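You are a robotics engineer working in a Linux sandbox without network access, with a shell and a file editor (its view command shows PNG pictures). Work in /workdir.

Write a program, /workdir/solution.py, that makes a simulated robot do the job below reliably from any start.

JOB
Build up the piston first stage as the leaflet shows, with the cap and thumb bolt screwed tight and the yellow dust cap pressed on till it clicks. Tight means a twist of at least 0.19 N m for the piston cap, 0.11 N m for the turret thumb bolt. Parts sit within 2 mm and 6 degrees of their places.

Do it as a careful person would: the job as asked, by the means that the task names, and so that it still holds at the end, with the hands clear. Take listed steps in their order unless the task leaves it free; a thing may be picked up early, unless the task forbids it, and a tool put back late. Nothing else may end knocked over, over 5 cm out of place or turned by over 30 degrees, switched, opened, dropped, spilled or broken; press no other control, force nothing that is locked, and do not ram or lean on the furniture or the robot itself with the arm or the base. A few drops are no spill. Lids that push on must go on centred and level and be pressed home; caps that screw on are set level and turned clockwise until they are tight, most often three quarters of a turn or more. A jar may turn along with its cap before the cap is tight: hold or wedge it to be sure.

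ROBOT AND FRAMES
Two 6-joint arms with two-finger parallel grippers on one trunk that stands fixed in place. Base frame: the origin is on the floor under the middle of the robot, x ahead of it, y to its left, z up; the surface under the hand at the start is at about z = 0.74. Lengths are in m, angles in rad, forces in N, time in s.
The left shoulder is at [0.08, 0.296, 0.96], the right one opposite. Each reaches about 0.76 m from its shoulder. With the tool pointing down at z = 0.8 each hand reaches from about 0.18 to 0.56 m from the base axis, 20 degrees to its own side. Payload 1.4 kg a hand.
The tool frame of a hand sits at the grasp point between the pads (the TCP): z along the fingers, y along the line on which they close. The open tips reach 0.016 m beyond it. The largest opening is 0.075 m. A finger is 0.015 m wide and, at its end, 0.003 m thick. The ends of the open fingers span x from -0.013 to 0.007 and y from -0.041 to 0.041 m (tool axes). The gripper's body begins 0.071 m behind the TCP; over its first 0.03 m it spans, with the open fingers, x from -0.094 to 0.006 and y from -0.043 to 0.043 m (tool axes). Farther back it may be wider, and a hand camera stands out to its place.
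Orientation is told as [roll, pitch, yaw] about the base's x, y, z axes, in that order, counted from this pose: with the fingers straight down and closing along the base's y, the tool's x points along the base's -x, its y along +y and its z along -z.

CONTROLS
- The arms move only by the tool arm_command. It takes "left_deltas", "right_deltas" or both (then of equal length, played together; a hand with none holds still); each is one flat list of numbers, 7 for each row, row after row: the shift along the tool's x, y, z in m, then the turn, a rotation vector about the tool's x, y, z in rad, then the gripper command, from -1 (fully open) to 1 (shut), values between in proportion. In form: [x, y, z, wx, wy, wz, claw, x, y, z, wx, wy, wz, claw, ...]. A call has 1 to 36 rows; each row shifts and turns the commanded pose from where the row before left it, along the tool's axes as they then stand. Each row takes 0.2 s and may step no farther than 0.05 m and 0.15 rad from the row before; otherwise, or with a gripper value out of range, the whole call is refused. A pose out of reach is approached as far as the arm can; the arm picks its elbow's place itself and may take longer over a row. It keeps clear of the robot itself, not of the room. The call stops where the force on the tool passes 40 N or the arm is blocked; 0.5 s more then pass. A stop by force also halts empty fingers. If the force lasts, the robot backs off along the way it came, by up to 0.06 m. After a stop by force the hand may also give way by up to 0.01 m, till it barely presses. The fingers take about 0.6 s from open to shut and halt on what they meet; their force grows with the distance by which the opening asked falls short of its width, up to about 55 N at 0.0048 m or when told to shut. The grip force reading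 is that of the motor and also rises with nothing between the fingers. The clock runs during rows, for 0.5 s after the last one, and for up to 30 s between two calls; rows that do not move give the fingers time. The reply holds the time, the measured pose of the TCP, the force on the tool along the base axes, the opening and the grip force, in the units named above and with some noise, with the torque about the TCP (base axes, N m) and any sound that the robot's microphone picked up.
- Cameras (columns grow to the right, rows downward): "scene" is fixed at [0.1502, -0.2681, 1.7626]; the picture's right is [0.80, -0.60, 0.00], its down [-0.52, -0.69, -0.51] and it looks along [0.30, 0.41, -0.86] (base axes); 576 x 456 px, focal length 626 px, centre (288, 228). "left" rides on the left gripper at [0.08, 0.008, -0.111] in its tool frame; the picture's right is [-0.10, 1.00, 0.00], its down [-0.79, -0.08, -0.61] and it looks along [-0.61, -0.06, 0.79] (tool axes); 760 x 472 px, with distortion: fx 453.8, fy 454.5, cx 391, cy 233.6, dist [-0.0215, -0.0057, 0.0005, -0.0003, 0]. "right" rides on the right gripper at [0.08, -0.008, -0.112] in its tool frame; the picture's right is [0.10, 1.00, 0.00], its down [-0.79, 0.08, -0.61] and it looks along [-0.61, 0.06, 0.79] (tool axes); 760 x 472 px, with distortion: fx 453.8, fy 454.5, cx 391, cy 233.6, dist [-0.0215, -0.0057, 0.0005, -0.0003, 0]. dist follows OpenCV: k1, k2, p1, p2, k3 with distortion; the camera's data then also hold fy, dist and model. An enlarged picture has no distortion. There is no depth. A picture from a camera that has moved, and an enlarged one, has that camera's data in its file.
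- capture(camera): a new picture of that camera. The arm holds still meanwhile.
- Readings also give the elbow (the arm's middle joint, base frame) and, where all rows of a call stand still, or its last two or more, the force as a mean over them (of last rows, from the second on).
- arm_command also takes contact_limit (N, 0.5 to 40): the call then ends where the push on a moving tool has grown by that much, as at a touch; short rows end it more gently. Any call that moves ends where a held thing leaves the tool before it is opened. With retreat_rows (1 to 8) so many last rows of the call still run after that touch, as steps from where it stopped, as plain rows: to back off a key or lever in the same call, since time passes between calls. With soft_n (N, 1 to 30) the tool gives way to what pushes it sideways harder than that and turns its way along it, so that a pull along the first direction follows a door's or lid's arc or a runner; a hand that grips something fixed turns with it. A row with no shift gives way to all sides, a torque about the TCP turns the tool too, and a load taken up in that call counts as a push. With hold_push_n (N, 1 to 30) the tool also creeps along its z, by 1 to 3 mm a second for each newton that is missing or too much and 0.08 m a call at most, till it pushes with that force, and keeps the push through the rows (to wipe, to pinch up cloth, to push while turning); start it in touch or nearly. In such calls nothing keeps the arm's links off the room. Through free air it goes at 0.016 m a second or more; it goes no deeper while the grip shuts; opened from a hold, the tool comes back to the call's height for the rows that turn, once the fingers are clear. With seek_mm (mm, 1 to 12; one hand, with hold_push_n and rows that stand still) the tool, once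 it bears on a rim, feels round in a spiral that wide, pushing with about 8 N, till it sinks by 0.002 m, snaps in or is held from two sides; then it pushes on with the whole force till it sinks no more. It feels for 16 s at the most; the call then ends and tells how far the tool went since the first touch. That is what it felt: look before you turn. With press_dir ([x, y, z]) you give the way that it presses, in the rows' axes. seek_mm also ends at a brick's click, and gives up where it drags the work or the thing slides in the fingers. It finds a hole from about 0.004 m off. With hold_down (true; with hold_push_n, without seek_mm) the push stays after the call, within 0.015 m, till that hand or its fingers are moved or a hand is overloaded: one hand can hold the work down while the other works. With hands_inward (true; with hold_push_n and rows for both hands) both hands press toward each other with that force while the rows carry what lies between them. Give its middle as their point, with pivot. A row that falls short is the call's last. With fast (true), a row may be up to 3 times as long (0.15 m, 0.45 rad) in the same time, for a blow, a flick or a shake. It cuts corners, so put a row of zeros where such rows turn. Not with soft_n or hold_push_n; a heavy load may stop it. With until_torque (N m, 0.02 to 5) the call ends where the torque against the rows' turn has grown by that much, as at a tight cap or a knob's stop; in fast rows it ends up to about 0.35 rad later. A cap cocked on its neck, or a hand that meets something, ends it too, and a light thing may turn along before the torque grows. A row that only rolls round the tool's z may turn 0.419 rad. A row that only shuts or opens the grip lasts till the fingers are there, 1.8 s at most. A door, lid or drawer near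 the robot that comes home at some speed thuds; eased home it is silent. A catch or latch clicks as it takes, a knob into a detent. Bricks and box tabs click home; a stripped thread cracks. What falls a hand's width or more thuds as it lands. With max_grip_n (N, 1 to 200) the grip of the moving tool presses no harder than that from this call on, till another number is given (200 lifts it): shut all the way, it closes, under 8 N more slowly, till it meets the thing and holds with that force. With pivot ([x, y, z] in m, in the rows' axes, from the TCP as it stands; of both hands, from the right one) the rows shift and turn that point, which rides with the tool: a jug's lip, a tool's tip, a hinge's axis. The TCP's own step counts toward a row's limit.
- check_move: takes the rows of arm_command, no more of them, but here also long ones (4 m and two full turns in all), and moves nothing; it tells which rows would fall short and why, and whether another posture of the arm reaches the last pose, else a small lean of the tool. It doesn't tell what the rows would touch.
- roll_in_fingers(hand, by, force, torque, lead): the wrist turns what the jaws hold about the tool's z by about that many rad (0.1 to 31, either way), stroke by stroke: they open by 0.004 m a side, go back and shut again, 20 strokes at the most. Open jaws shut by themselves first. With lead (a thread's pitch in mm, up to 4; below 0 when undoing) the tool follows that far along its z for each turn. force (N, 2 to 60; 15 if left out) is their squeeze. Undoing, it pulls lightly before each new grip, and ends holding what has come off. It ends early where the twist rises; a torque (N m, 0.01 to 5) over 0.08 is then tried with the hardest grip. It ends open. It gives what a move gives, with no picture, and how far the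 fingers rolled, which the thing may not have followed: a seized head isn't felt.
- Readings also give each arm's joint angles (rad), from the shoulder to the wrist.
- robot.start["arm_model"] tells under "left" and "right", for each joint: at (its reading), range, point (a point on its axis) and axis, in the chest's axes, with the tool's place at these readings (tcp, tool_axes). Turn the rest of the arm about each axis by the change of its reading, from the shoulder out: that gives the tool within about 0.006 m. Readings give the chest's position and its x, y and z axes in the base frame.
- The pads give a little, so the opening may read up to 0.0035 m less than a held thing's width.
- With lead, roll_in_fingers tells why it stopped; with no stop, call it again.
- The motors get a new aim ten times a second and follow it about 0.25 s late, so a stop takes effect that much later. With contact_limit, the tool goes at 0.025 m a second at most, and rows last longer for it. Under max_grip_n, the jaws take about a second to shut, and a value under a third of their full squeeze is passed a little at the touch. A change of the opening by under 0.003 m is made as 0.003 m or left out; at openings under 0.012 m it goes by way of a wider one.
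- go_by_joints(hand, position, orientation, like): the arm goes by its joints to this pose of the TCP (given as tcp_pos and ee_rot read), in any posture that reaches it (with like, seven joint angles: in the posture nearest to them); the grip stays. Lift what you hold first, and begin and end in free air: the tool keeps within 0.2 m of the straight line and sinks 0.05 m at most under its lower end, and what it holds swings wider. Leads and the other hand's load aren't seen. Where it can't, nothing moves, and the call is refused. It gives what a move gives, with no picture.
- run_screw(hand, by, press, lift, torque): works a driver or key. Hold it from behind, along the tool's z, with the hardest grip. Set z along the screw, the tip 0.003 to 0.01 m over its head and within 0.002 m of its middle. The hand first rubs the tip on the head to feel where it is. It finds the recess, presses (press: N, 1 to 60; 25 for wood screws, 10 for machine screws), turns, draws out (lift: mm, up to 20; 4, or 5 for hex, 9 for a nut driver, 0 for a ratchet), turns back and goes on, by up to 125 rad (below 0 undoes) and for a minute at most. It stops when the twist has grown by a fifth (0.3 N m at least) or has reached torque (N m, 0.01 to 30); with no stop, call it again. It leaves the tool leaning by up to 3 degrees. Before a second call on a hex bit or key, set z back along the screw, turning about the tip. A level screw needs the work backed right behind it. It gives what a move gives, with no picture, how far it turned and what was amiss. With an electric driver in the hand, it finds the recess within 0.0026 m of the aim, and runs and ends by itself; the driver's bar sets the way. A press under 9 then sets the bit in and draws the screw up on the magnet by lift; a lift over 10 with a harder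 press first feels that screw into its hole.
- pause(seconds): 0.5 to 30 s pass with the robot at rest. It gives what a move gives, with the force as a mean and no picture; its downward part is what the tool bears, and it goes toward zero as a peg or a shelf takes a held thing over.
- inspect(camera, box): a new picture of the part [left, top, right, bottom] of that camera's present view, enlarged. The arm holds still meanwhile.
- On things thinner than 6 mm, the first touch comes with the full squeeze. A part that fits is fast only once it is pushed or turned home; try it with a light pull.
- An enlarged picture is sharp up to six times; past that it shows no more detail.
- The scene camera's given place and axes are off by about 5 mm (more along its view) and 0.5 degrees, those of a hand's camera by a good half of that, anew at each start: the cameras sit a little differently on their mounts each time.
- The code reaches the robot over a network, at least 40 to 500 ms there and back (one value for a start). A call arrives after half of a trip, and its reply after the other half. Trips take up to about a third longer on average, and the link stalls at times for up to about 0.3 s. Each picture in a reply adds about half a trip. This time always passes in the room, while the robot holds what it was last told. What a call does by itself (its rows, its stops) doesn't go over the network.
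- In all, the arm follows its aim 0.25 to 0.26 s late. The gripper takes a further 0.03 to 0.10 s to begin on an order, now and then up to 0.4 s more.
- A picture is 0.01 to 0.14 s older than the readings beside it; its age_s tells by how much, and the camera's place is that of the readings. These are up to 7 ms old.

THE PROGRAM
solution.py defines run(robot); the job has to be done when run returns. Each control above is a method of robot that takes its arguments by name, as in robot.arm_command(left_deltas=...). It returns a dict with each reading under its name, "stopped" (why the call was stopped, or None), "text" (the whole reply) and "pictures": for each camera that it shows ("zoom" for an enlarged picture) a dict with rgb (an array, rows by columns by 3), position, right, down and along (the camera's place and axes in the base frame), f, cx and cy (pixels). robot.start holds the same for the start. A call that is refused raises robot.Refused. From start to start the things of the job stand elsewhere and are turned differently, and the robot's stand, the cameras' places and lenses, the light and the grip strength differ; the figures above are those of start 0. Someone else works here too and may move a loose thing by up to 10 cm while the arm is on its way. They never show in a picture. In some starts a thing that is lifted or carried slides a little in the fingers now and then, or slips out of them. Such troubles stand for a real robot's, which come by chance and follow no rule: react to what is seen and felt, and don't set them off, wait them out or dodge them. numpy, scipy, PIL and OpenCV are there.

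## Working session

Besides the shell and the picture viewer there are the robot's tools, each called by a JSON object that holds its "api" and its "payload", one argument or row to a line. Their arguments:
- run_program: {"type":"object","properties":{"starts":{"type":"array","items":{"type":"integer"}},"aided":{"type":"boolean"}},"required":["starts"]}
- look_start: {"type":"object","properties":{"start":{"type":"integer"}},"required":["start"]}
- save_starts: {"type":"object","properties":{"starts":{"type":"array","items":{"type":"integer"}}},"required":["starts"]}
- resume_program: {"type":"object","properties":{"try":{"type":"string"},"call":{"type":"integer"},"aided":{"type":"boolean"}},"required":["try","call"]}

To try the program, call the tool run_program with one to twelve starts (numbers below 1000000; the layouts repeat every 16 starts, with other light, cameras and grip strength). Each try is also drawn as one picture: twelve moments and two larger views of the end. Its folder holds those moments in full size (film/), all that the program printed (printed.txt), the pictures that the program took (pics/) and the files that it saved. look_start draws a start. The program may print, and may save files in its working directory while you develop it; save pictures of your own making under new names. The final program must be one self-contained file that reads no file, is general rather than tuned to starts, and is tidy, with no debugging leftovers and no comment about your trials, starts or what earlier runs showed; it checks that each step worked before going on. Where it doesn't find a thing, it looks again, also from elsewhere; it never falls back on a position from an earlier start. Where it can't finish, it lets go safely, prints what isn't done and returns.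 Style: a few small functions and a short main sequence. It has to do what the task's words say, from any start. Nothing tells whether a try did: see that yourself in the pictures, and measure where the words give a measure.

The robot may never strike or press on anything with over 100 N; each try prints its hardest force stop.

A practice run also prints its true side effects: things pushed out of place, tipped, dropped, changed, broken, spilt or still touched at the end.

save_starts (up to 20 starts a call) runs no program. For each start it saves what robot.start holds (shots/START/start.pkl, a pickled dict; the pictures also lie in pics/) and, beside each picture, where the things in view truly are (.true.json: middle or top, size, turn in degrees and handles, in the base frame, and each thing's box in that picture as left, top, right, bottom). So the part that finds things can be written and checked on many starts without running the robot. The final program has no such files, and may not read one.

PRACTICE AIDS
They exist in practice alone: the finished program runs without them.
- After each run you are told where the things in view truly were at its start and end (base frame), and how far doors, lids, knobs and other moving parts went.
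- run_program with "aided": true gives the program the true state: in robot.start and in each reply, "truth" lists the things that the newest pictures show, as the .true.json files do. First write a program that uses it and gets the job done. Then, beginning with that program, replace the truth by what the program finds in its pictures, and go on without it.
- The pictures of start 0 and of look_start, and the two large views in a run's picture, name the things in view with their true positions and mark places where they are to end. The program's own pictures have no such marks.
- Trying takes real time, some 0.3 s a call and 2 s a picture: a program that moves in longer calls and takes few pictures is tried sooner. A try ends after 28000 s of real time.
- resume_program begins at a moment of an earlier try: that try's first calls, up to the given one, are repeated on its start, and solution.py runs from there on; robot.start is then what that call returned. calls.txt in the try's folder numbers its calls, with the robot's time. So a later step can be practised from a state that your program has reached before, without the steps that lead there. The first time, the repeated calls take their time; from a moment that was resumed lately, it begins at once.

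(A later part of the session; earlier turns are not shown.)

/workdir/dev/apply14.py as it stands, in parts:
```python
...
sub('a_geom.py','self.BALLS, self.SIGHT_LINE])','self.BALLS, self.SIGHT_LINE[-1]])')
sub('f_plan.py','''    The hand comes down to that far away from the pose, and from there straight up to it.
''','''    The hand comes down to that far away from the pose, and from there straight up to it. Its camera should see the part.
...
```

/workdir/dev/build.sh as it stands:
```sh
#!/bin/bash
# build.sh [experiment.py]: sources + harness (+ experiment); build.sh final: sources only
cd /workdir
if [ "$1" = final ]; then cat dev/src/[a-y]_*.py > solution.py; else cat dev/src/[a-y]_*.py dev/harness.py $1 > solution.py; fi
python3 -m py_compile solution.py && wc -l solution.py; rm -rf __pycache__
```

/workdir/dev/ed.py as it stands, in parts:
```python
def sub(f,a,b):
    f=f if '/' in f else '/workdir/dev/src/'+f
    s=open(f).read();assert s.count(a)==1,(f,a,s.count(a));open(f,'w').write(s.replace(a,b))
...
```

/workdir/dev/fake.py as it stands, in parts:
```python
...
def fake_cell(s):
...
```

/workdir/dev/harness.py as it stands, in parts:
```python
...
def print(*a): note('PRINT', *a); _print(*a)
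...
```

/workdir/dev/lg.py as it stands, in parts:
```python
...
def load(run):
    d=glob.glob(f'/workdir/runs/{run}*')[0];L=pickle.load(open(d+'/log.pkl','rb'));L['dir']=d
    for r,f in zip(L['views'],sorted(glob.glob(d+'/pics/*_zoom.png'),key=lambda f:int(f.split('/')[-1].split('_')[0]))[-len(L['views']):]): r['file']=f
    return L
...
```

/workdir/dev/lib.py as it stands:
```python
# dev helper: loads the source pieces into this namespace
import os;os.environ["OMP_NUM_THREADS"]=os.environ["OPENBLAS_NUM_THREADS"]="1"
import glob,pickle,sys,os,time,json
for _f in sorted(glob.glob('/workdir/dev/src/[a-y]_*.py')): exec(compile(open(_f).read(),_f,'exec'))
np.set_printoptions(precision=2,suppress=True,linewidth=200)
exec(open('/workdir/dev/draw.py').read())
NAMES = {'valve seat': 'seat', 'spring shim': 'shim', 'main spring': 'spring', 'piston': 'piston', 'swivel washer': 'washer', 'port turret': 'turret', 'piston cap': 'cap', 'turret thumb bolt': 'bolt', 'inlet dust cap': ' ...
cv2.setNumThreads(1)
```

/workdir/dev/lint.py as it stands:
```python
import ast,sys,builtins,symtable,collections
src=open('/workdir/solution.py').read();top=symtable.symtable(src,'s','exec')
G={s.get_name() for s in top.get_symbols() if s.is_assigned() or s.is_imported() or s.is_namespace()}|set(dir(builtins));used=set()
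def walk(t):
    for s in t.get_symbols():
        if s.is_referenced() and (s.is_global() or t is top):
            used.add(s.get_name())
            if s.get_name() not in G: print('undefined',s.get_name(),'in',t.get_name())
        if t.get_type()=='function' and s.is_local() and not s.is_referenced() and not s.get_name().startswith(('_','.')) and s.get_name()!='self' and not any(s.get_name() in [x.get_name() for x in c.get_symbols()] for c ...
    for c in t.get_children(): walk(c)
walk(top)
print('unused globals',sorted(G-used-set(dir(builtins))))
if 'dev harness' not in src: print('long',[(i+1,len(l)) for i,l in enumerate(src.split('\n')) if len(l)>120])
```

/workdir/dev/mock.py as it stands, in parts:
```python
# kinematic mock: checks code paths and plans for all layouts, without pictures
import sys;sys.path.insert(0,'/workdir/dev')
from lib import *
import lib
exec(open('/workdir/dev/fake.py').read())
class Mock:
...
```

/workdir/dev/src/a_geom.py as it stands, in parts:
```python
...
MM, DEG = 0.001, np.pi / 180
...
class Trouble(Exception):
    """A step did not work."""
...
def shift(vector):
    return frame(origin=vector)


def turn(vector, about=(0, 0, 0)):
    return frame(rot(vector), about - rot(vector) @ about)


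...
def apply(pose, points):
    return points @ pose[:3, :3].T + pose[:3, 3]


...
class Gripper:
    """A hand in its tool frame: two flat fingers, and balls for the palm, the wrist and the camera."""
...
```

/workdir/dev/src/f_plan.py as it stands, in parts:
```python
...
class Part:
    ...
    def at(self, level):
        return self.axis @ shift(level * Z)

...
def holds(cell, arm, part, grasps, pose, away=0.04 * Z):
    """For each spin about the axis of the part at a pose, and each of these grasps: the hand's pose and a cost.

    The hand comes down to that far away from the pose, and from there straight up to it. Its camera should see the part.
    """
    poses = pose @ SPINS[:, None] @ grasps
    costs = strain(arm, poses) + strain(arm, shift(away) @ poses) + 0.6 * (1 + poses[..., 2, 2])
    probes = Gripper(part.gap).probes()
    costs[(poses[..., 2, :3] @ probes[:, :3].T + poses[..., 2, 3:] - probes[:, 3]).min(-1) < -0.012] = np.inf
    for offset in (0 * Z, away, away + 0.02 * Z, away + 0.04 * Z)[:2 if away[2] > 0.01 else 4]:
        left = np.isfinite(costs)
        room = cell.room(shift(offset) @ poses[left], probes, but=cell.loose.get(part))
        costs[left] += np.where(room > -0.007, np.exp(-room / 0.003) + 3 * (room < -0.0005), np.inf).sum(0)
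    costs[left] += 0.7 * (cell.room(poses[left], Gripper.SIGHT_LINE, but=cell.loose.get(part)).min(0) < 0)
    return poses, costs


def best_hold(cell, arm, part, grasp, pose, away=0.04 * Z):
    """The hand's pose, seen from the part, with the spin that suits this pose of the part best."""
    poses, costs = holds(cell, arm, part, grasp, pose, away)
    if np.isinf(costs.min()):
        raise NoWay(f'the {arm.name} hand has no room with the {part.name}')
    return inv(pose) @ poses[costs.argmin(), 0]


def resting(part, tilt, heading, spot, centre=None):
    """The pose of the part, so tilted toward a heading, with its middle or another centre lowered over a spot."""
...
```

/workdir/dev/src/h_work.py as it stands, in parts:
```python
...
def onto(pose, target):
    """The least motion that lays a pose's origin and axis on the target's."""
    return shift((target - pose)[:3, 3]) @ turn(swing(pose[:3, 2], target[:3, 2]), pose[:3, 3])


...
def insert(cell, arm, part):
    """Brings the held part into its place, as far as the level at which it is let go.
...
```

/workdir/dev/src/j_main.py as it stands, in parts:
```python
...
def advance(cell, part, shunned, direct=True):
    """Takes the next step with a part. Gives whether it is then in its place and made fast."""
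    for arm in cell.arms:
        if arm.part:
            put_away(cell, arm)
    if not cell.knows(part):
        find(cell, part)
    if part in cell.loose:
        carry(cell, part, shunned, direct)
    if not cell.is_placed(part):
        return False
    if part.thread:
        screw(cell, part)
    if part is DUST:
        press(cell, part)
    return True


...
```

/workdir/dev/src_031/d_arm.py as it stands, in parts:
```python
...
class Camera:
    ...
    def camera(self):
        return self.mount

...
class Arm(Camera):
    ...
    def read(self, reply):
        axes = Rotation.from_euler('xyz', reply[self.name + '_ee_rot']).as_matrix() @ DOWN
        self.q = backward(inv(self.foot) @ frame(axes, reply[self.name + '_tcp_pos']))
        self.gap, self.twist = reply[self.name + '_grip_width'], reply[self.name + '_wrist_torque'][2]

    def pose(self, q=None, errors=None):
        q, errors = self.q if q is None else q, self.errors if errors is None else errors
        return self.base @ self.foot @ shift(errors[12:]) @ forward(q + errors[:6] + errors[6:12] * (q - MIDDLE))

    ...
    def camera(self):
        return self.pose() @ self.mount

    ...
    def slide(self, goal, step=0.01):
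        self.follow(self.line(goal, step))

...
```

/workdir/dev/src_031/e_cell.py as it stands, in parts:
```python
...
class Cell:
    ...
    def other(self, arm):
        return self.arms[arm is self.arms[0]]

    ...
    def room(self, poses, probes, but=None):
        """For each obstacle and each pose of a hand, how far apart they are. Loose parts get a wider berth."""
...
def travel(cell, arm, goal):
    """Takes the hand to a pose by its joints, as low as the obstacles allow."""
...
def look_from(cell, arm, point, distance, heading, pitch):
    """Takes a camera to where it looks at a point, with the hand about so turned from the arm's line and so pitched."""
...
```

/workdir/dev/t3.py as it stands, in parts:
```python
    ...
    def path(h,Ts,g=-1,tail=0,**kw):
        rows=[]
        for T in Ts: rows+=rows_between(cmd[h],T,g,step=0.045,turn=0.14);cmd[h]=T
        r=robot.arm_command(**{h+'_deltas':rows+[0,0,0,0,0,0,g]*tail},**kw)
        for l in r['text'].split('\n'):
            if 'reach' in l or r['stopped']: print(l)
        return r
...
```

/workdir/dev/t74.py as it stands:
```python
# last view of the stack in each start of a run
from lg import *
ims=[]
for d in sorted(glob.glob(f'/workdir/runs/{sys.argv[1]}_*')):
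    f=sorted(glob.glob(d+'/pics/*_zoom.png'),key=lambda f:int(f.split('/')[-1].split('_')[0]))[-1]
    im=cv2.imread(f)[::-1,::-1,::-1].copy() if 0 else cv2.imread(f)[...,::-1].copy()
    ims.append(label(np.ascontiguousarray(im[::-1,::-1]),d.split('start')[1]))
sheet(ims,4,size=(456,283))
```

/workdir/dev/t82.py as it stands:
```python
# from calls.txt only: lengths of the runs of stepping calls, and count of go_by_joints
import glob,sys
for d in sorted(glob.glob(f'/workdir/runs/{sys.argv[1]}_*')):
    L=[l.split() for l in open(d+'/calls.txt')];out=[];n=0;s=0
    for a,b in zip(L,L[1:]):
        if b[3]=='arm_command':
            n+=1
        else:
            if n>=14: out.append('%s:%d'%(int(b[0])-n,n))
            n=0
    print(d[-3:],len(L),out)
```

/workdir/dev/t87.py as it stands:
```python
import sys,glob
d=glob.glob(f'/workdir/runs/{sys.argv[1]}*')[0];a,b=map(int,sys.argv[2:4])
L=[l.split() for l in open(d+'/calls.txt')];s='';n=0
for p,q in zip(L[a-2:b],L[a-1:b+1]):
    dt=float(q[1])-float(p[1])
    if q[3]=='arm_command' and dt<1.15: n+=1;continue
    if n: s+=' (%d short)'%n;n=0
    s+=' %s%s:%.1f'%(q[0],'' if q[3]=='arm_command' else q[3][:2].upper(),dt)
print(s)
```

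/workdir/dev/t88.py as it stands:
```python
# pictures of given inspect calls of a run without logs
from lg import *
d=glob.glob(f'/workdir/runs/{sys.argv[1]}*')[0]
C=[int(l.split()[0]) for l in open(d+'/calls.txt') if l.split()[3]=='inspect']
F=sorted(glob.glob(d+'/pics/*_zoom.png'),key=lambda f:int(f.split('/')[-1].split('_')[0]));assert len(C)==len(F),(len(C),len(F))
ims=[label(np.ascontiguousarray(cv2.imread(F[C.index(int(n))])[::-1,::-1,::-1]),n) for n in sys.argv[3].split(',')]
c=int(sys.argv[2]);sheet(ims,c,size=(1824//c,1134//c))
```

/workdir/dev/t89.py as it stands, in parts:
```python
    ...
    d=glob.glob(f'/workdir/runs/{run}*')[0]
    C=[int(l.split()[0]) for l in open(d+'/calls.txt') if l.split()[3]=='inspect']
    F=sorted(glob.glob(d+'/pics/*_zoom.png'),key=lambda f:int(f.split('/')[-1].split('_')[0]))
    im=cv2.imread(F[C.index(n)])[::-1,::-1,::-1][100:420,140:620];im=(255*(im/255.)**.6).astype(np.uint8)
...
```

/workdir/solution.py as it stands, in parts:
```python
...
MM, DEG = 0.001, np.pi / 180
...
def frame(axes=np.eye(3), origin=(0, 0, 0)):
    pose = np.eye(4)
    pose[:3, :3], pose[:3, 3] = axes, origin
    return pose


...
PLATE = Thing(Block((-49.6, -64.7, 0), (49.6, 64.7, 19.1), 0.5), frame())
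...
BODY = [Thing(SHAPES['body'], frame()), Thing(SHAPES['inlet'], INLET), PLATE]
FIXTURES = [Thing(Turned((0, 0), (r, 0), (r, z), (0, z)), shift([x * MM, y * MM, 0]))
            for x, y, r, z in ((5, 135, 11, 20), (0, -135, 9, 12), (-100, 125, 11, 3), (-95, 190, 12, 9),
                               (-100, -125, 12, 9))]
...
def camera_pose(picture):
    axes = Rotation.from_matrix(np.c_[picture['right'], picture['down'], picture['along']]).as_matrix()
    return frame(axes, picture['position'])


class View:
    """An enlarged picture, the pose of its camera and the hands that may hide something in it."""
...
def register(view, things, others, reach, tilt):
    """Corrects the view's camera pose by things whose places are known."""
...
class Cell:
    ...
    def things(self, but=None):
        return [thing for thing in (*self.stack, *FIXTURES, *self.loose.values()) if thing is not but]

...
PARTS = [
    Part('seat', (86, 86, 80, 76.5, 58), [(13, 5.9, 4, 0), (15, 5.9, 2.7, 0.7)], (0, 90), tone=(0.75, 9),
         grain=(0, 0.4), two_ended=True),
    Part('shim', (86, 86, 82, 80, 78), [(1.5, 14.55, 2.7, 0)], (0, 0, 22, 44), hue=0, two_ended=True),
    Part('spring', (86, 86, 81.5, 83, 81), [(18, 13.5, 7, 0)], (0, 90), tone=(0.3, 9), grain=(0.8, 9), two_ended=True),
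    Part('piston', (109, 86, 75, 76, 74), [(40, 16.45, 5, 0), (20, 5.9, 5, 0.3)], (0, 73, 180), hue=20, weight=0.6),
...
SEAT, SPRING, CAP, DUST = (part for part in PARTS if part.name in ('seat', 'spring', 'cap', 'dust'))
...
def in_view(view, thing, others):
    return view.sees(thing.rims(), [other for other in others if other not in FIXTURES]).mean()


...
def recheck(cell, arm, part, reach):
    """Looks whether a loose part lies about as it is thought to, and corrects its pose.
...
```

```bash
cd /workdir; python3 - <<'E'
import sys; sys.path.insert(0,'/workdir/dev')
from ed import sub
sub('f_plan.py','''    costs[left] += 0.7 * (cell.room(poses[left], Gripper.SIGHT_LINE, but=cell.loose.get(part)).min(0) < 0)
''','''    if part in cell.loose:
        costs[left] += 0.7 * (cell.room(poses[left], Gripper.SIGHT_LINE, but=cell.loose[part]).min(0) < 0)
''')
sub('f_plan.py','''    The hand comes down to that far away from the pose, and from there straight up to it. Its camera should see the part.
''','''    The hand comes down to that far away from the pose, and from there straight up to it.
    A hold costs more if something would hide the loose part from the hand's camera.
''')
E
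dev/build.sh final; python3 dev/lint.py | tail -1
cat > dev/t91.py <<'E'
# mock run in which each part's first insertion fails with the part swung in the fingers
import sys;sys.path.insert(0,'/workdir/dev')
exec(open('/workdir/dev/mock.py').read().split("if __name__")[0])
SW=float(sys.argv[1])*DEG
_ins=lib.insert;_sd=lib.set_down
def ins(cell,arm,part):
    seen=cell.__dict__.setdefault('seen',set())
    if part in seen: return _ins(cell,arm,part)
    seen.add(part)
    hold=best_hold(cell,arm,part,inv(arm.load.pose),part.at(part.free),part.away)
    travel(cell,arm,part.at(part.clear+.014)@hold);look_from(cell,cell.other(arm),part.at(part.clear)[:3,3],.3,0,.3)
    arm.load.pose=shift(-.003*Z)@turn(SW*Y,.012*Z)@arm.load.pose
    try: arm.slide(onto(arm.pose()@arm.load.pose,part.at(part.clear+.008))@arm.pose())
    except Trouble: pass
    cell.flag=time.time()
    raise Trouble(' '*2+'X')
def sd(cell,arm,part,target):
    _sd(cell,arm,part,target)
    if getattr(cell,'flag',0):
        t=np.arccos(np.clip(target[2,2],-1,1));k=np.abs(part.tilts[:2]-t).argmin()
        OUT.append('{tip %.0f %.1fs}'%((t-part.tilts[k])/DEG,time.time()-cell.flag));cell.flag=0
        cell.loose[part].pose=resting(part,part.tilts[k],np.arctan2(target[1,2],target[0,2]),apply(target,part.middle))
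lib.insert=ins;lib.set_down=sd;lib.print=lambda *a:OUT.append(str(a)[16:56].strip(" ',)"))
from multiprocessing import Pool
for l in Pool(2).imap(go,[int(a) for a in sys.argv[2:]] or range(16)): print(l)
E
for s in 40 -40; do echo == $s; python3 dev/t91.py $s 9 1 3 10; done
```

```text
1630 solution.py
long []
== 40
9 1072s sea:l-23/0.4 X {tip 14 1.3s} sea:l-23/0.6 shi:l-23/0.5 X {tip 14 0.8s} shi:l7/6.4 spr:l-30/0.3 X {tip 0 1.3s} spr:l-75/0.7 pis:l-30/0.2 X {tip 0 1.5s} pis:l-52/0.4 cap:l60/0.6 X {tip 0 1.4s} cap:l-30/0.2 [l lean 38 stroke 105] was:l-30/0.5 X {tip 29 0.8s} was:l23/6.6 tur:r-45/0.6 X {tip 0 1.4s} tur:r-68/0.5 bol:l-38/0.4 X {tip 0 1.4s} bol:l-68/0.7 [l lean 45 stroke 105] dus:r-52/2.1 X {tip 0 1.2s} dus:l60/0.6
1 1111s cap:l112/1.9> sea:r-15/0.3 X {tip 0 1.2s} sea:r7/0.2 shi:r-7/0.4 X {tip 0 1.0s} shi:r-0/5.3 spr:r-0/0.1 X {tip 0 1.4s} spr:r-23/0.2 pis:r15/0.1 X {tip 0 1.4s} pis:r-7/0.1 cap:r45/0.4 X {tip 0 1.7s} cap:r-7/0.0 [r lean 8 stroke 165] was:r-0/0.3 X {tip 0 1.2s} was:r-0/5.3 tur:r-7/0.2 X {tip 0 1.3s} tur:r15/0.3 bol:r-15/0.1 X {tip 0 1.4s} bol:r7/0.2 [r lean 8 stroke 165] dus:l-52/3.6> dus:l90/1.4 X {tip 0 1.4s} dus:r-82/1.9
3 1135s cap:l52/3.1> sea:l-38/0.6 X {tip 0 1.3s} sea:l-75/1.8 shi:l-30/0.5 X {tip 29 0.8s} shi:r-30/7.1 spr:l-82/1.4 X {tip 0 1.4s} spr:r52/1.3 pis:l-30/0.3 X {tip 0 1.4s} pis:l-52/0.4 cap:l-38/0.3 X {tip 0 1.5s} cap:l-68/0.5 [l lean 38 stroke 90] was:l-38/0.6 X {tip 29 0.8s} was:r-38/7.2 tur:r-38/0.5 X {tip 0 1.3s} tur:r-68/0.5 bol:l-38/0.4 X {tip 0 1.4s} bol:l-75/0.7 [l lean 45 stroke 90] dus:r30/0.5 X {tip 0 1.6s} dus:l30/0.6
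10 1089s cap:l-90/1.7> sea:r15/3.1 X {tip 0 1.6s} sea:r-7/0.2 shi:r-23/0.5 X {tip 29 0.9s} shi:r-0/5.3 spr:r-0/0.1 X {tip 0 1.5s} spr:r-23/0.2 pis:r-7/0.1 X {tip 0 1.7s} pis:r-52/0.3 cap:l-60/0.5 X {tip 0 1.5s} cap:r52/0.5 [r lean 8 stroke 165] was:r-0/0.3 X {tip 0 1.3s} was:r-0/5.3 tur:r7/0.3 X {tip 0 1.6s} tur:r-15/0.3 bol:r-15/0.1 X {tip 0 1.2s} bol:r7/0.2 [r lean 8 stroke 165] dus:r-52/3.6> dus:r90/1.6 X {tip 0 1.5s} dus:l-98/1.6
== -40
9 1083s sea:l-23/0.4 X {tip 0 1.5s} sea:l-23/0.6 shi:l-23/0.5 X {tip 14 1.0s} shi:l7/6.4 spr:l-30/0.3 X {tip 0 1.5s} spr:r-45/0.4 pis:l-30/0.2 X {tip 0 1.4s} pis:r-45/0.4 cap:l60/0.6 X {tip 0 1.3s} cap:l-60/0.6 [l lean 38 stroke 105] was:l-30/0.5 X {tip 14 0.9s} was:l23/6.6 tur:r-45/0.6 X {tip 0 1.4s} tur:l-30/0.4 bol:l-38/0.4 X {tip 0 1.3s} bol:r-45/0.5 [l lean 45 stroke 105] dus:r-52/2.1 X {tip 0 1.5s} dus:l30/0.5
1 1114s cap:l112/1.9> sea:r-15/0.3 X {tip 0 1.6s} sea:r7/0.2 shi:r-7/0.4 X {tip 14 1.0s} shi:r-0/5.3 spr:r-0/0.1 X {tip 0 1.5s} spr:r52/0.8 pis:r15/0.1 X {tip 0 1.5s} pis:r45/0.3 cap:r45/0.4 X {tip 0 1.5s} cap:r-75/0.6 [r lean 8 stroke 165] was:r-0/0.3 X {tip 14 0.8s} was:r-0/5.3 tur:r-7/0.2 X {tip 0 1.4s} tur:r15/0.3 bol:r-15/0.1 X {tip 0 1.3s} bol:r7/0.2 [r lean 8 stroke 165] dus:l-52/3.6> dus:l90/1.4 X {tip 0 1.3s} dus:l-98/1.6
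3 1113s cap:l52/3.1> sea:l-38/0.6 X {tip 0 1.3s} sea:r-38/0.5 shi:l-30/0.5 X {tip 14 0.7s} shi:r-30/7.1 spr:l-82/1.4 X {tip 0 1.2s} spr:l-30/0.3 pis:l-30/0.3 X {tip 0 1.2s} pis:r-38/0.3 cap:l-38/0.3 X {tip 0 1.4s} cap:r-38/0.3 [l lean 38 stroke 90] was:l-38/0.6 X {tip 14 0.9s} was:r-38/7.2 tur:r-38/0.5 X {tip 0 1.2s} tur:l-38/0.5 bol:l-38/0.4 X {tip 0 1.2s} bol:r-38/0.4 [l lean 45 stroke 90] dus:r30/0.5 X {tip 0 1.3s} dus:r60/0.6
10 1072s cap:l-90/1.7> sea:r15/3.1 X {tip 14 1.2s} sea:r-7/0.2 shi:r-23/0.5 X {tip 14 0.9s} shi:r-0/5.1 spr:r-0/0.1 X {tip 0 1.3s} spr:r52/0.8 pis:r-7/0.1 X {tip 0 1.4s} pis:r15/0.1 cap:l-60/0.5 X {tip 0 1.5s} cap:r-7/0.0 [r lean 8 stroke 165] was:r-0/0.3 X {tip 14 0.9s} was:r-0/5.3 tur:r7/0.3 X {tip 0 1.4s} tur:r52/0.5 bol:r-15/0.1 X {tip 0 1.3s} bol:r7/0.2 [r lean 8 stroke 165] dus:r-52/3.6> dus:r90/1.6 X {tip 0 1.3s} dus:r90/1.8
```

```bash
cd /workdir; python3 dev/t82.py 031; python3 dev/t74.py 031; python3 dev/t87.py 031_start169 95 200; python3 dev/t87.py 031_start160 95 230; for s in 60 -60; do python3 dev/t91.py $s 9 11; done
```

```text
145 834 ['304:69', '537:109']
147 929 ['135:14', '453:100', '739:128']
148 643 ['56:14', '268:70', '448:113', '569:14']
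150 686 ['89:14', '305:77', '513:114']
151 735 ['340:69', '538:113', '674:15']
152 806 ['394:70', '630:103']
154 648 ['263:71', '455:89']
155 763 ['327:89', '581:128']
158 601 ['251:69', '429:106']
160 635 ['254:90', '460:117']
169 431 ['236:84']
171 391 []
 95:1.5 96:1.6 97:1.6 98:3.1 99:3.7 100IN:0.1 101IN:0.5 102:2.6 103:1.7 104IN:0.1 105IN:0.5 106:1.7 (2 short) 109IN:0.1 110IN:0.5 111:1.3 112:1.3 113IN:0.1 114:4.3 115GO:0.7 (1 short) 117:3.3 118IN:0.0 119:3.8 120IN:0.1 121IN:0.1 122:1.7 123:2.3 124IN:0.0 125:2.5 126IN:0.0 127:1.8 128:1.6 129:1.5 130:3.5 131:3.8 132IN:0.0 133IN:0.6 134:2.6 135:1.8 136:1.8 137:1.8 138IN:0.0 139IN:0.6 140:2.1 141IN:0.1 142IN:0.6 143:1.5 (1 short) 145IN:0.0 146IN:0.5 147:2.6 148:1.2 149IN:0.1 150:4.2 151GO:0.8 (1 short) 153:4.3 154IN:0.0 155:3.5 156IN:0.1 157:2.3 158:1.6 159:1.6 160:1.6 161:4.5 162:3.5 163IN:0.0 164IN:0.5 165:2.5 166IN:0.1 167IN:0.6 168:2.1 169:1.8 170:1.8 171IN:0.1 172IN:0.6 173:1.6 (1 short) 175IN:0.0 176IN:0.6 177:1.7 178IN:0.0 179IN:0.7 180:1.3 181:1.4 182IN:0.1 183:4.1 184GO:0.8 (1 short) 186:4.5 187IN:0.1 188:3.3 189IN:0.1 190:2.3 191:1.8 192:1.5 (1 short) 194:1.4 195:1.6 196:8.0 (1 short) 198:4.7 199IN:0.1 200IN:0.6 201:3.0
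 95IN:1.0 96:2.7 97:2.2 98:2.2 99IN:0.4 100IN:1.1 101:2.4 102IN:0.5 103IN:1.1 104:2.8 105IN:0.5 106IN:1.0 107:3.0 108:1.8 109IN:0.5 110IN:1.2 111:4.6 112GO:1.2 113:2.1 114IN:0.5 115:2.0 116:4.2 117IN:0.5 118:3.3 119IN:0.5 120:2.8 121:2.1 122:2.0 123:2.0 124:4.6 125:4.1 126IN:0.5 127IN:1.0 128:3.3 129IN:0.5 130IN:1.1 131:2.8 132IN:0.5 133IN:1.1 134:2.2 135:1.2 136:1.2 137IN:0.5 138IN:1.2 139:1.9 140:1.8 141IN:0.6 142:4.9 143GO:1.2 144:1.7 145:3.9 146IN:0.5 147:4.0 148IN:0.5 149IN:0.8 150:2.3 151:3.2 152IN:0.5 153:3.1 154IN:0.5 155:2.8 156:2.2 157:2.3 158:2.0 159:1.2 160:2.1 161:2.0 162:4.4 163:4.2 164IN:0.6 165IN:1.1 166:3.3 167:2.2 168:2.2 169IN:0.5 170IN:1.1 171:2.8 172:2.2 173:2.2 174:2.2 175:2.2 176IN:0.5 177IN:1.2 178:2.8 179:2.2 180IN:0.6 181IN:1.2 182:3.8 183IN:0.5 184IN:1.2 185:2.2 186:1.8 187IN:0.5 188:4.9 189GO:1.2 190:1.4 191:4.7 192IN:0.6 193:3.7 194IN:0.4 195:3.0 196:2.2 197:2.1 198:2.0 199:1.9 200:4.8 201:4.0 202IN:0.5 203IN:1.1 204:3.2 205IN:0.4 206IN:1.3 207:2.8 208:2.2 209IN:0.6 210IN:1.3 211:2.4 212IN:0.5 213IN:1.2 214:2.0 215IN:0.5 216IN:1.3 217:2.0 218:1.6 219IN:0.5 220:4.9 221GO:1.2 222:1.5 223:6.6 224IN:0.5 225:3.9 226IN:0.5 227:2.8 228:1.8 229:2.0 230:7.9 231:4.1
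9 1101s sea:l-23/0.4 X {tip 0 1.2s} sea:l-75/1.8 shi:l-23/0.5 X {tip 29 0.6s} shi:l7/6.4 spr:l-30/0.3 X {tip 0 1.2s} spr:l-75/0.7 pis:l-30/0.2 X {tip 0 1.3s} pis:l-75/0.6 cap:l60/0.6 X {tip 0 1.3s} cap:l-30/0.2 [l lean 38 stroke 105] was:l-30/0.5 X {tip 46 0.7s} was:l23/6.6 tur:r-45/0.6 X {tip 0 1.2s} tur:l60/0.6 bol:l-38/0.4 X {tip 0 1.3s} bol:l-90/0.8 [l lean 45 stroke 105] dus:r-52/2.1 X {tip 0 1.2s} dus:l60/0.6
11 1089s cap:l90/1.7> sea:l-38/0.5 X {tip 0 1.1s} sea:l-75/1.8 shi:l-38/0.6 X {tip 46 0.6s} shi:r-23/6.9 spr:l-38/1.3 X {tip 0 1.2s} spr:l-75/0.8 pis:l-38/0.3 X {tip 0 1.1s} pis:r-60/0.4 cap:l-60/0.5 X {tip 0 1.1s} cap:r-60/1.1 [r lean 38 stroke 90] was:r-30/0.6 X {tip 46 0.7s} was:r-30/7.2 tur:r-38/0.5 X {tip 0 1.3s} tur:r-68/0.5 bol:r-38/0.4 X {tip 0 1.3s} bol:r-75/0.7 [r lean 45 stroke 90] dus:r30/0.5 X {tip 0 1.4s} dus:r30/0.7
9 1083s sea:l-23/0.4 X {tip 0 1.3s} sea:l-23/0.6 shi:l-23/0.5 X {tip 14 0.8s} shi:l7/6.4 spr:l-30/0.3 X {tip 0 1.3s} spr:r-45/0.4 pis:l-30/0.2 X {tip 0 1.5s} pis:r-45/0.4 cap:l60/0.6 X {tip 0 1.3s} cap:l-68/0.5 [l lean 38 stroke 105] was:l-30/0.5 X {tip 14 0.9s} was:l23/6.6 tur:r-45/0.6 X {tip 0 1.4s} tur:l-30/0.4 bol:l-38/0.4 X {tip 0 1.3s} bol:r-45/0.5 [l lean 45 stroke 105] dus:r-52/2.1 X {tip 0 1.4s} dus:l30/0.5
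11 1094s cap:l90/1.7> sea:l-38/0.5 X {tip 0 1.3s} sea:r-30/0.4 shi:l-38/0.6 X {tip 14 0.8s} shi:r-45/7.3 spr:l-38/1.3 X {tip 0 1.4s} spr:r-30/0.3 pis:l-38/0.3 X {tip 0 1.2s} pis:l60/1.2 cap:l-60/0.5 X {tip 0 1.4s} cap:l-38/0.3 [r lean 38 stroke 90] was:r-30/0.6 X {tip 14 0.8s} was:r-30/7.2 tur:r-38/0.5 X {tip 0 1.2s} tur:l-38/0.6 bol:r-38/0.4 X {tip 0 1.4s} bol:l-45/0.5 [r lean 45 stroke 90] dus:r30/0.5 X {tip 0 1.4s} dus:r60/0.6
```

View /workdir/m.png

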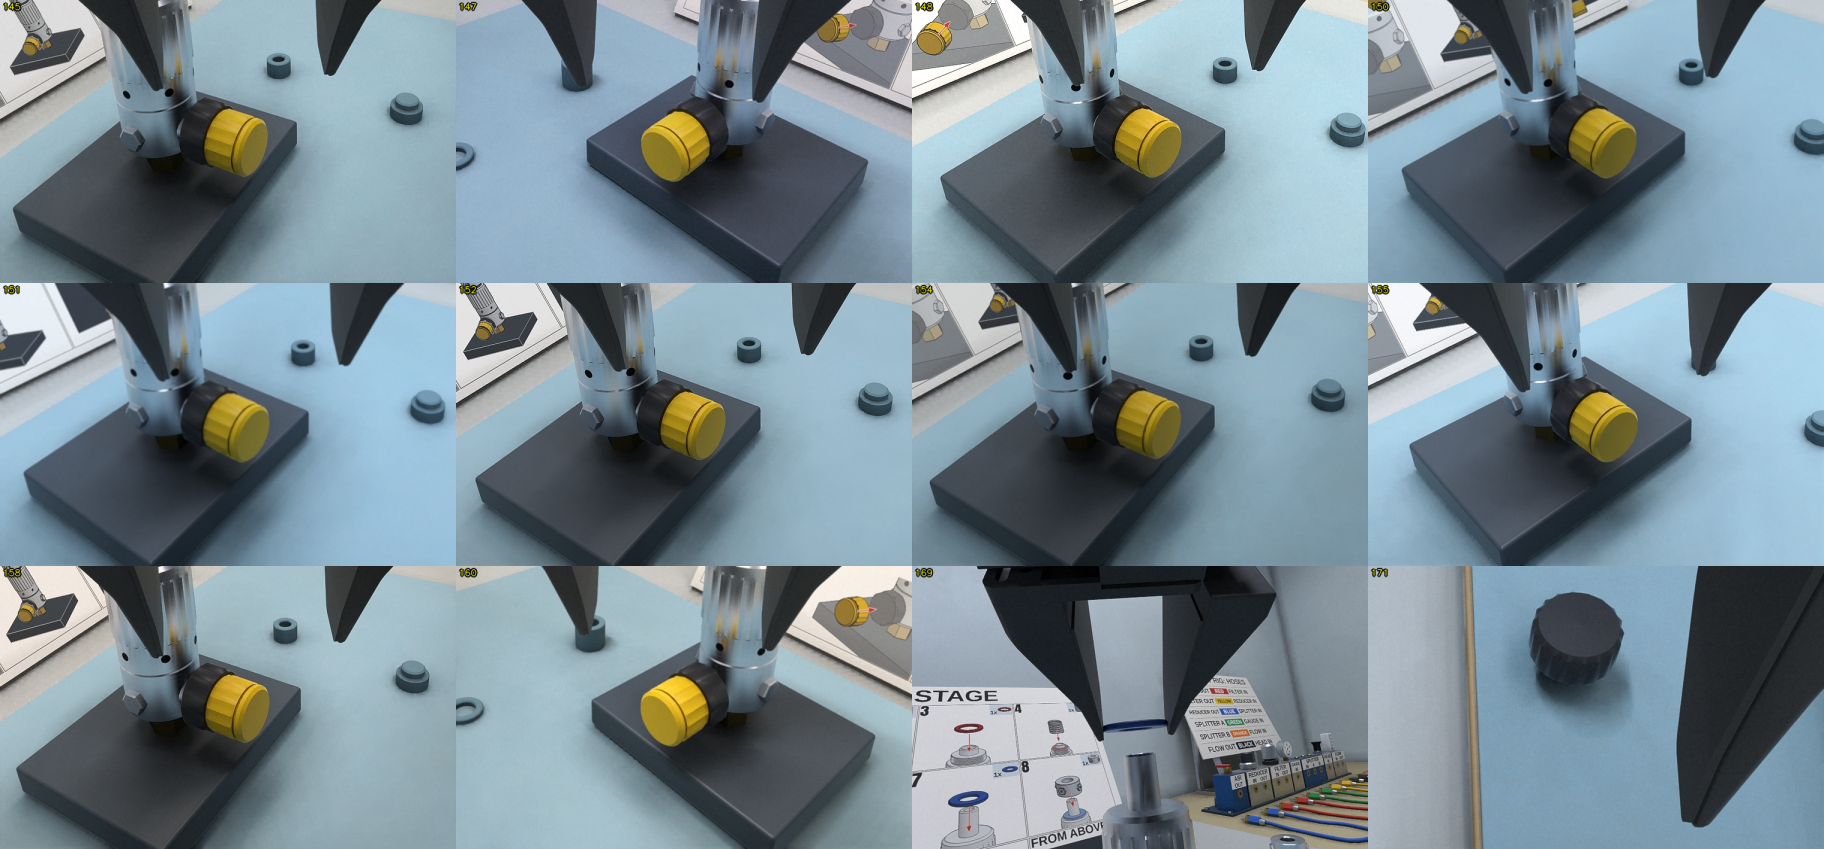

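```bash
cd /workdir; python3 dev/t88.py 031_start169 4 118,120,121,124; cp m.png m2.png; python3 dev/t88.py 031_start160 4 146,148,149,152; python3 - <<'E'
import cv2,numpy as np
a=cv2.imread('/workdir/m2.png');b=cv2.imread('/workdir/m.png')
cv2.imwrite('/workdir/m.png',np.vstack([a,b]))
E
python3 dev/t87.py 031_start158 40 250;python3 dev/t87.py 031_start158 320 428;python3 dev/t87.py 031_start158 535 600
```

```text
 40IN:0.6 41IN:1.5 42IN:2.8 43:3.9 44IN:0.4 45IN:0.6 46IN:3.7 47:7.0 48IN:0.4 49:4.8 50IN:0.4 51IN:0.6 52:6.2 53GO:1.1 54:1.5 55:3.9 56IN:0.4 57:2.7 58IN:0.4 59:2.5 60:1.9 61:1.8 62:1.9 63:6.9 64:4.7 65IN:0.3 66IN:0.9 67:3.0 68:2.1 69:2.1 70IN:0.3 71IN:0.9 72:2.5 73IN:0.4 74IN:0.9 75:2.1 76IN:0.3 77IN:1.0 78:1.5 79IN:0.4 80IN:0.9 81:1.7 82:1.7 83IN:0.3 84:5.4 85GO:1.1 86:4.5 87IN:0.3 88:2.0 89:3.6 90IN:0.4 91:3.3 92IN:0.3 93:2.7 94:1.9 95:1.3 96:2.0 97:1.9 98:6.8 99:4.9 100IN:0.3 101IN:0.9 102:3.0 103:2.1 104:2.0 105IN:0.4 106IN:0.9 107:2.5 108:2.1 109IN:0.4 110IN:0.9 111:1.9 (3 short) 115IN:0.4 116IN:0.9 117:1.8 118:1.6 119IN:0.4 120:5.5 121GO:1.1 122:1.6 123:5.8 124IN:0.3 125:3.1 126IN:0.3 127:2.8 128:1.9 (1 short) 130:1.8 131:1.9 132:3.4 133:3.8 134IN:0.3 135IN:1.1 136:4.5 137:2.0 138:2.1 139:2.1 140:2.0 141IN:0.4 142IN:1.0 143:2.9 144IN:0.3 145IN:1.0 146:2.2 147IN:0.4 148IN:0.9 149:1.7 150:1.7 151IN:0.3 152:4.5 153GO:1.1 154:1.3 155:3.5 156IN:0.4 157:3.6 158IN:0.4 159:2.4 160:2.4 161:1.9 162:4.0 163:4.4 164IN:0.3 165IN:1.0 166:3.0 167IN:0.4 168IN:1.0 169:2.5 170:2.1 171IN:0.3 172IN:1.1 173:2.2 174IN:0.4 175IN:1.0 176:1.8 177IN:0.4 178IN:1.0 179:1.8 180:1.4 181IN:0.4 182:4.5 183GO:1.0 (1 short) 185:5.2 186IN:0.4 187:4.4 188IN:0.3 189:2.9 190:2.1 191:1.8 192:1.5 193:1.9 194:6.3 195:5.4 196IN:0.4 197IN:1.0 198:3.3 199:2.0 200:2.1 201IN:0.4 202IN:1.0 203:2.6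 204IN:0.4 205IN:1.0 206:2.7 207:2.0 208:2.1 209:2.1 210IN:0.3 211IN:1.1 212:2.6 213:2.1 214:2.0 215IN:0.3 216IN:1.1 217:2.1 (2 short) 220IN:0.3 221IN:1.1 222:2.0 223IN:0.4 224IN:1.1 225:2.6 226:2.1 227:2.1 228IN:0.3 229IN:1.1 230:2.7 231:2.0 232IN:0.4 233IN:1.1 234:2.3 235IN:0.3 236IN:1.1 237:4.1 238IN:0.4 239IN:0.9 240:1.9 241:1.7 242IN:0.4 243:5.6 244GO:1.0 245:1.3 246:3.7 247IN:0.4 248:2.7 249:1.9 250IN:0.4 251:2.7
 320IN:0.4 321:2.2 322:2.1 323IN:0.4 324:3.3 325IN:0.4 326:2.5 327:1.8 328:1.9 329:4.0 330:3.8 331IN:0.4 332IN:0.8 333:3.2 334:2.0 335:2.1 336IN:0.5 337IN:0.9 338:2.7 339:2.0 340IN:0.4 341IN:0.9 342:2.2 343IN:0.4 344IN:1.0 345:2.4 346IN:0.4 347IN:1.0 348:1.8 349:1.7 350IN:0.3 351:4.6 352GO:1.1 353:1.5 354:4.8 355IN:0.3 356:3.8 357IN:0.4 358:2.8 359:1.9 360:1.9 361:1.8 362:5.2 363:4.5 364IN:0.3 365IN:0.9 366:3.3 367IN:0.4 368IN:1.0 369:2.2 370IN:0.4 371IN:1.0 372:2.7 (1 short) 374IN:0.3 375IN:1.0 376:1.9 377:1.6 378IN:0.4 379:4.8 380GO:1.1 381:1.3 382:3.5 383IN:0.3 384:3.2 385IN:0.4 386:2.6 387:1.9 (1 short) 389:1.7 390:1.9 391:4.0 392:5.6 393IN:0.3 394IN:1.1 395:3.1 396:2.1 397:2.1 398:2.0 399IN:0.4 400IN:1.0 401:2.6 402:2.1 403IN:0.4 404IN:1.0 405:2.6 406:2.1 407:2.1 408:2.1 409IN:0.3 410IN:1.1 411:2.3 (1 short) 413IN:0.3 414IN:1.3 415:1.7 416IN:0.3 417IN:1.2 418:1.9 419:1.6 420IN:0.4 421:5.6 422GO:1.0 423:1.3 424:2.7 425IN:0.4 426:2.6 427:1.9 428IN:0.3 429:2.7
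 535IN:0.4 536:4.1 537:3.2 538IN:0.3 539:3.8 540:2.0 541IN:0.4 542:2.8 543:2.0 544:2.0 545:2.0 546:1.9 547:6.9 548:2.1 549:1.7 550:1.2 551:1.7 552:3.0 553:3.4 554IN:0.3 555:3.7 556:2.1 557IN:0.3 558:2.7 559:2.1 560:1.8 561:7.5 562:4.3 563IN:0.4 564IN:1.0 565:3.7 566:2.1 567:2.1 568IN:0.3 569IN:1.1 570:2.8 571:2.1 572IN:0.3 573IN:1.2 574:2.3 575IN:0.4 576IN:1.2 577:1.9 578IN:0.3 579IN:1.2 580:2.0 581:1.7 582IN:0.3 583:5.2 584GO:1.1 585:1.6 586:3.4 587IN:0.3 588:2.9 589:2.1 590IN:0.3 591:2.9 592:2.0 593IN:0.4 594:2.4 595:5.9 596:1.9 597:1.9 598:3.4 599IN:0.4 600:4.7 601GO:1.1
```

View /workdir/m.png

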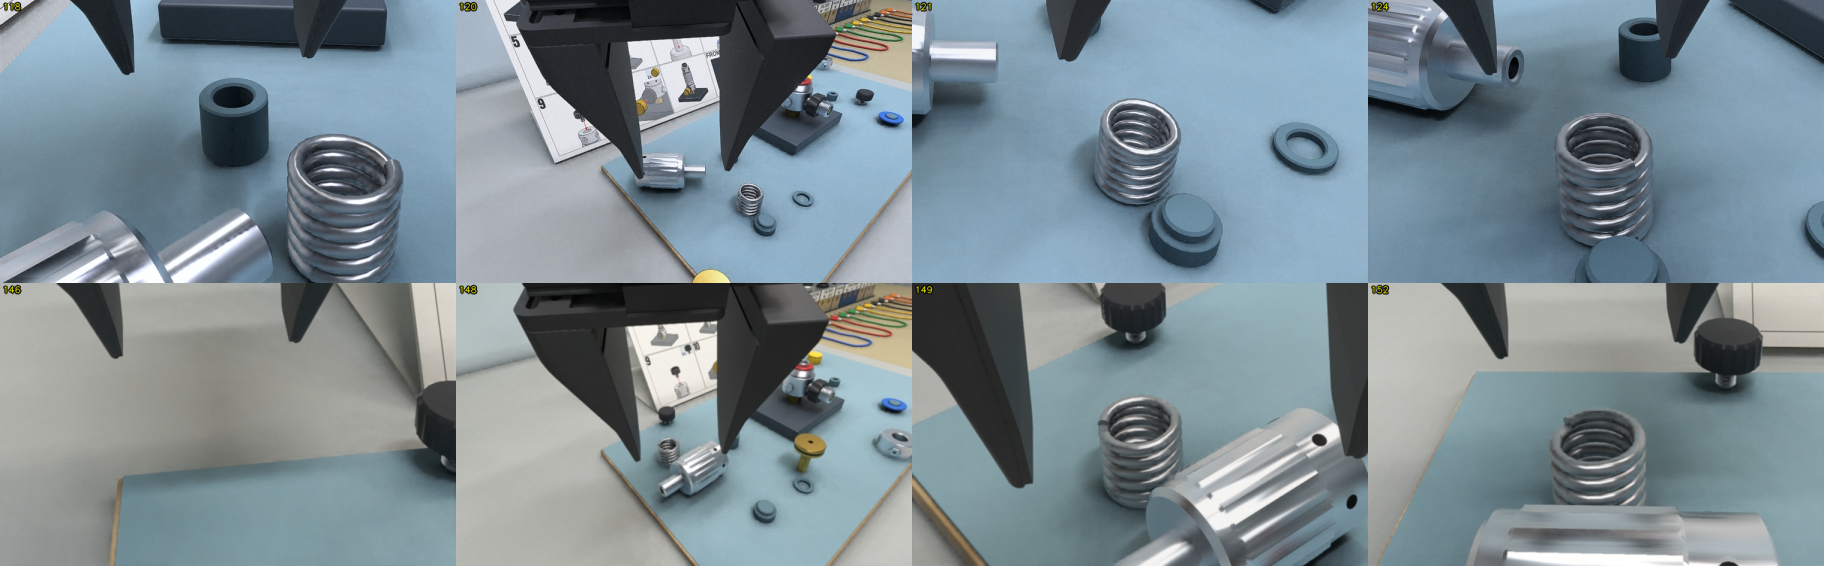

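```bash
cd /workdir; cat > dev/t92.py <<'E'
# the changed recheck on the recorded pictures of 031_start171
import sys;sys.path.insert(0,'/workdir/dev')
from lib import *
exec(open('/workdir/dev/fake.py').read())
d='/workdir/runs/031_start171'
C=[int(l.split()[0]) for l in open(d+'/calls.txt') if l.split()[3]=='inspect']
F=sorted(glob.glob(d+'/pics/*_zoom.png'),key=lambda f:int(f.split('/')[-1].split('_')[0]))
for a,b in ((150,152),(173,175),(242,245)):
    cell,B=fake_cell(11);del cell.loose[PARTS[0]],cell.loose[PARTS[1]]
    cell.loose[CAP].pose=resting(CAP,np.pi/2,91*DEG,np.array([.496,.2,0])-B)
    fix=frame()
    for n,reach in ((a,.016),(b,.005)):
        f=F[C.index(n)];pic=json.load(open(f[:-3]+'json'));pic['rgb']=cv2.imread(f)[...,::-1].copy()
        v=View(pic,fix@shift(-B)@camera_pose(pic),[])
        if n==a:
            p0=v.pose;s=register(v,[PLATE,BODY[0],cell.loose[CAP],cell.loose[PARTS[3]],FIXTURES[0]],[cell.loose[SPRING]],.02,.04);fix=v.pose@inv(p0)
        cell.look=lambda *k:v
        before=cell.loose[SPRING].pose.copy();share=in_view(v,cell.loose[SPRING],cell.things(but=cell.loose[SPRING]))
        try: recheck(cell,cell.arms[0],SPRING,reach);print(n,'reg %.2f share %.2f'%(s,share),'moved mm',(cell.loose[SPRING].pose-before)[:3,3]/MM)
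        except Trouble as e: print(n,'share %.2f'%share,e,cell.mistakes);break
E
python3 dev/t92.py; diff -r dev/src_031 dev/src; dev/build.sh final; python3 dev/lint.py | tail -2; python3 dev/mock.py 2 4 11 8; md5sum solution.py; cp solution.py dev/final_032.py; cp -r dev/src dev/src_032
```

```text
150 reg 0.64 share 0.49 moved mm [ 0.94 -2.25 -1.57]
152 reg 0.64 share 0.27 moved mm [0. 0. 0.]
173 reg 0.62 share 0.49 moved mm [ 1.04 -2.36 -1.66]
175 reg 0.62 share 0.29 moved mm [0. 0. 0.]
242 reg 0.64 share 0.49 moved mm [ 0.85 -1.9  -1.43]
245 reg 0.64 share 0.25 moved mm [0. 0. 0.]
diff -r dev/src_031/a_geom.py dev/src/a_geom.py
171c171
<     SIGHT_LINE = np.array([(60, 0, -83, 10)]) * MM
---
>     SIGHT_LINE = np.linspace((16, 0, -18, 3), (60, 0, -83, 10), 6) * MM
199c199
<         balls = np.vstack([np.insert(points, 3, 0, axis=1), self.BALLS, self.SIGHT_LINE])
---
>         balls = np.vstack([np.insert(points, 3, 0, axis=1), self.BALLS, self.SIGHT_LINE[-1]])
diff -r dev/src_031/f_plan.py dev/src/f_plan.py
74a75
>     A hold costs more if something would hide the loose part from the hand's camera.
83a85,86
>     if part in cell.loose:
>         costs[left] += 0.7 * (cell.room(poses[left], Gripper.SIGHT_LINE, but=cell.loose[part]).min(0) < 0)
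107,108c110,111
< def rests(cell, part):
<     """The ways in which the part can be put down on the most open spots of the board."""
---
> def rests(cell, part, tipped=0):
>     """The ways in which the part can be put down on the most open spots of the board, tipped by that angle."""
116c119
<     return [(tilt, heading, spot) for spot in spots for tilt in set(part.tilts[:2])
---
>     return [(tilt, heading, spot) for spot in spots for tilt in set(part.tilts[:2] + tipped)
diff -r dev/src_031/h_work.py dev/src/h_work.py
9c9,12
<     """Looks whether a loose part lies about as it is thought to, and corrects its pose."""
---
>     """Looks whether a loose part lies about as it is thought to, and corrects its pose.
> 
>     Where other things hide most of it a close look is left out, and a miss is not held against the place.
>     """
15c18,21
<     score, pose = recognise(view, part, poses, others, reach, min(in_view(view, thing, others), 0.8))
---
>     share = in_view(view, thing, others)
>     if share < 0.5 and reach < 0.01:
>         return
>     score, pose = recognise(view, part, poses, others, reach, min(share, 0.8))
17c23,25
<         cell.mistakes.append((part, cell.loose.pop(part).pose[:3, 3]))
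---
>         del cell.loose[part]
>         if share > 0.6:
>             cell.mistakes.append((part, thing.pose[:3, 3]))
75c83
<     """Frees a hand after a mishap: what it still holds goes back on the board, nearby if that can be done."""
---
>     """Frees a hand after a mishap: what it still holds goes back on the board, level and nearby if that can be done."""
87c95,96
<     targets = [resting(part, *stop) for stop in rests(cell, part)]
---
>     targets = [(tipped, shift(0.008 * tipped * Z) @ resting(part, *stop))
>                for tipped in (0, 0.25, 0.5, 0.8, 1.2) for stop in rests(cell, part, tipped)]
89,90c98,99
<              for target in targets]
<     for k in np.argsort(costs)[:8]:
---
>              + 20 * tipped for tipped, target in targets]
>     for k in np.argsort(costs)[:16]:
92c101
<             return set_down(cell, arm, part, targets[k])
---
>             return set_down(cell, arm, part, targets[k][1])
173c182,185
<     """Brings the held part into its place, as far as the level at which it is let go."""
---
>     """Brings the held part into its place, as far as the level at which it is let go.
> 
>     After a miss it is aimed against its offset, and a flat ring also toward the side that caught and tipped up.
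>     """
181c193
<     bias = np.zeros(3)
---
>     bias, held_axis = np.zeros(3), arm.load.pose[:3, 2]
188c200,201
<         bias = 0.6 * bias - 0.4 * np.clip(off, -0.0015, 0.0015)
---
>         tipping = 0.008 * (part.solid.height < 0.005) * pose[:3, 2] * [1, 1, 0]
>         bias = 0.6 * bias - 0.4 * np.clip(off + tipping, -0.0015, 0.0015)
190a204,205
>         if arm.load.pose[:3, 2] @ held_axis < np.cos(30 * DEG):
>             break
diff -r dev/src_031/j_main.py dev/src/j_main.py
10a11
>         cell.mistakes.clear()
1630 solution.py
unused globals ['run']
long []
2 730s sea:l-23/0.4 shi:l-23/0.4 spr:r-15/0.1 pis:l128/3.6> pis:l-75/0.6 cap:l-75/0.6 [r lean 15 stroke 165] was:r-15/0.3 tur:r-15/0.3 bol:r-23/0.2 [r lean 23 stroke 105] dus:r-52/2.8> dus:r75/0.6
4 728s cap:l90/1.7> sea:l-23/0.4 shi:l-23/0.4 spr:r-23/0.2 pis:l-23/0.1 cap:l-60/0.5 [r lean 15 stroke 165] was:r-15/0.3 tur:l-23/0.3 bol:l-30/0.3 [r lean 23 stroke 105] dus:l-52/2.6> dus:l75/0.6
11 725s cap:l90/1.7> sea:l-38/0.5 shi:l-38/0.6 spr:l-38/1.3 pis:l-38/0.3 cap:l-60/0.5 [r lean 38 stroke 90] was:r-30/0.6 tur:r-38/0.5 bol:r-38/0.4 [r lean 45 stroke 90] dus:r30/0.5
8 719s cap:l-60/1.7> sea:r-23/0.4 shi:r-15/0.4 spr:l-30/0.3 pis:l-30/0.2 cap:r-15/0.1 [r lean 8 stroke 165] was:r-15/0.3 tur:r-15/0.3 bol:r-15/0.2 [r lean 23 stroke 120] dus:r-52/2.6> dus:r75/0.6
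8b7cabdb0c821f1ed2c6046d85fdfe8f  solution.py
```

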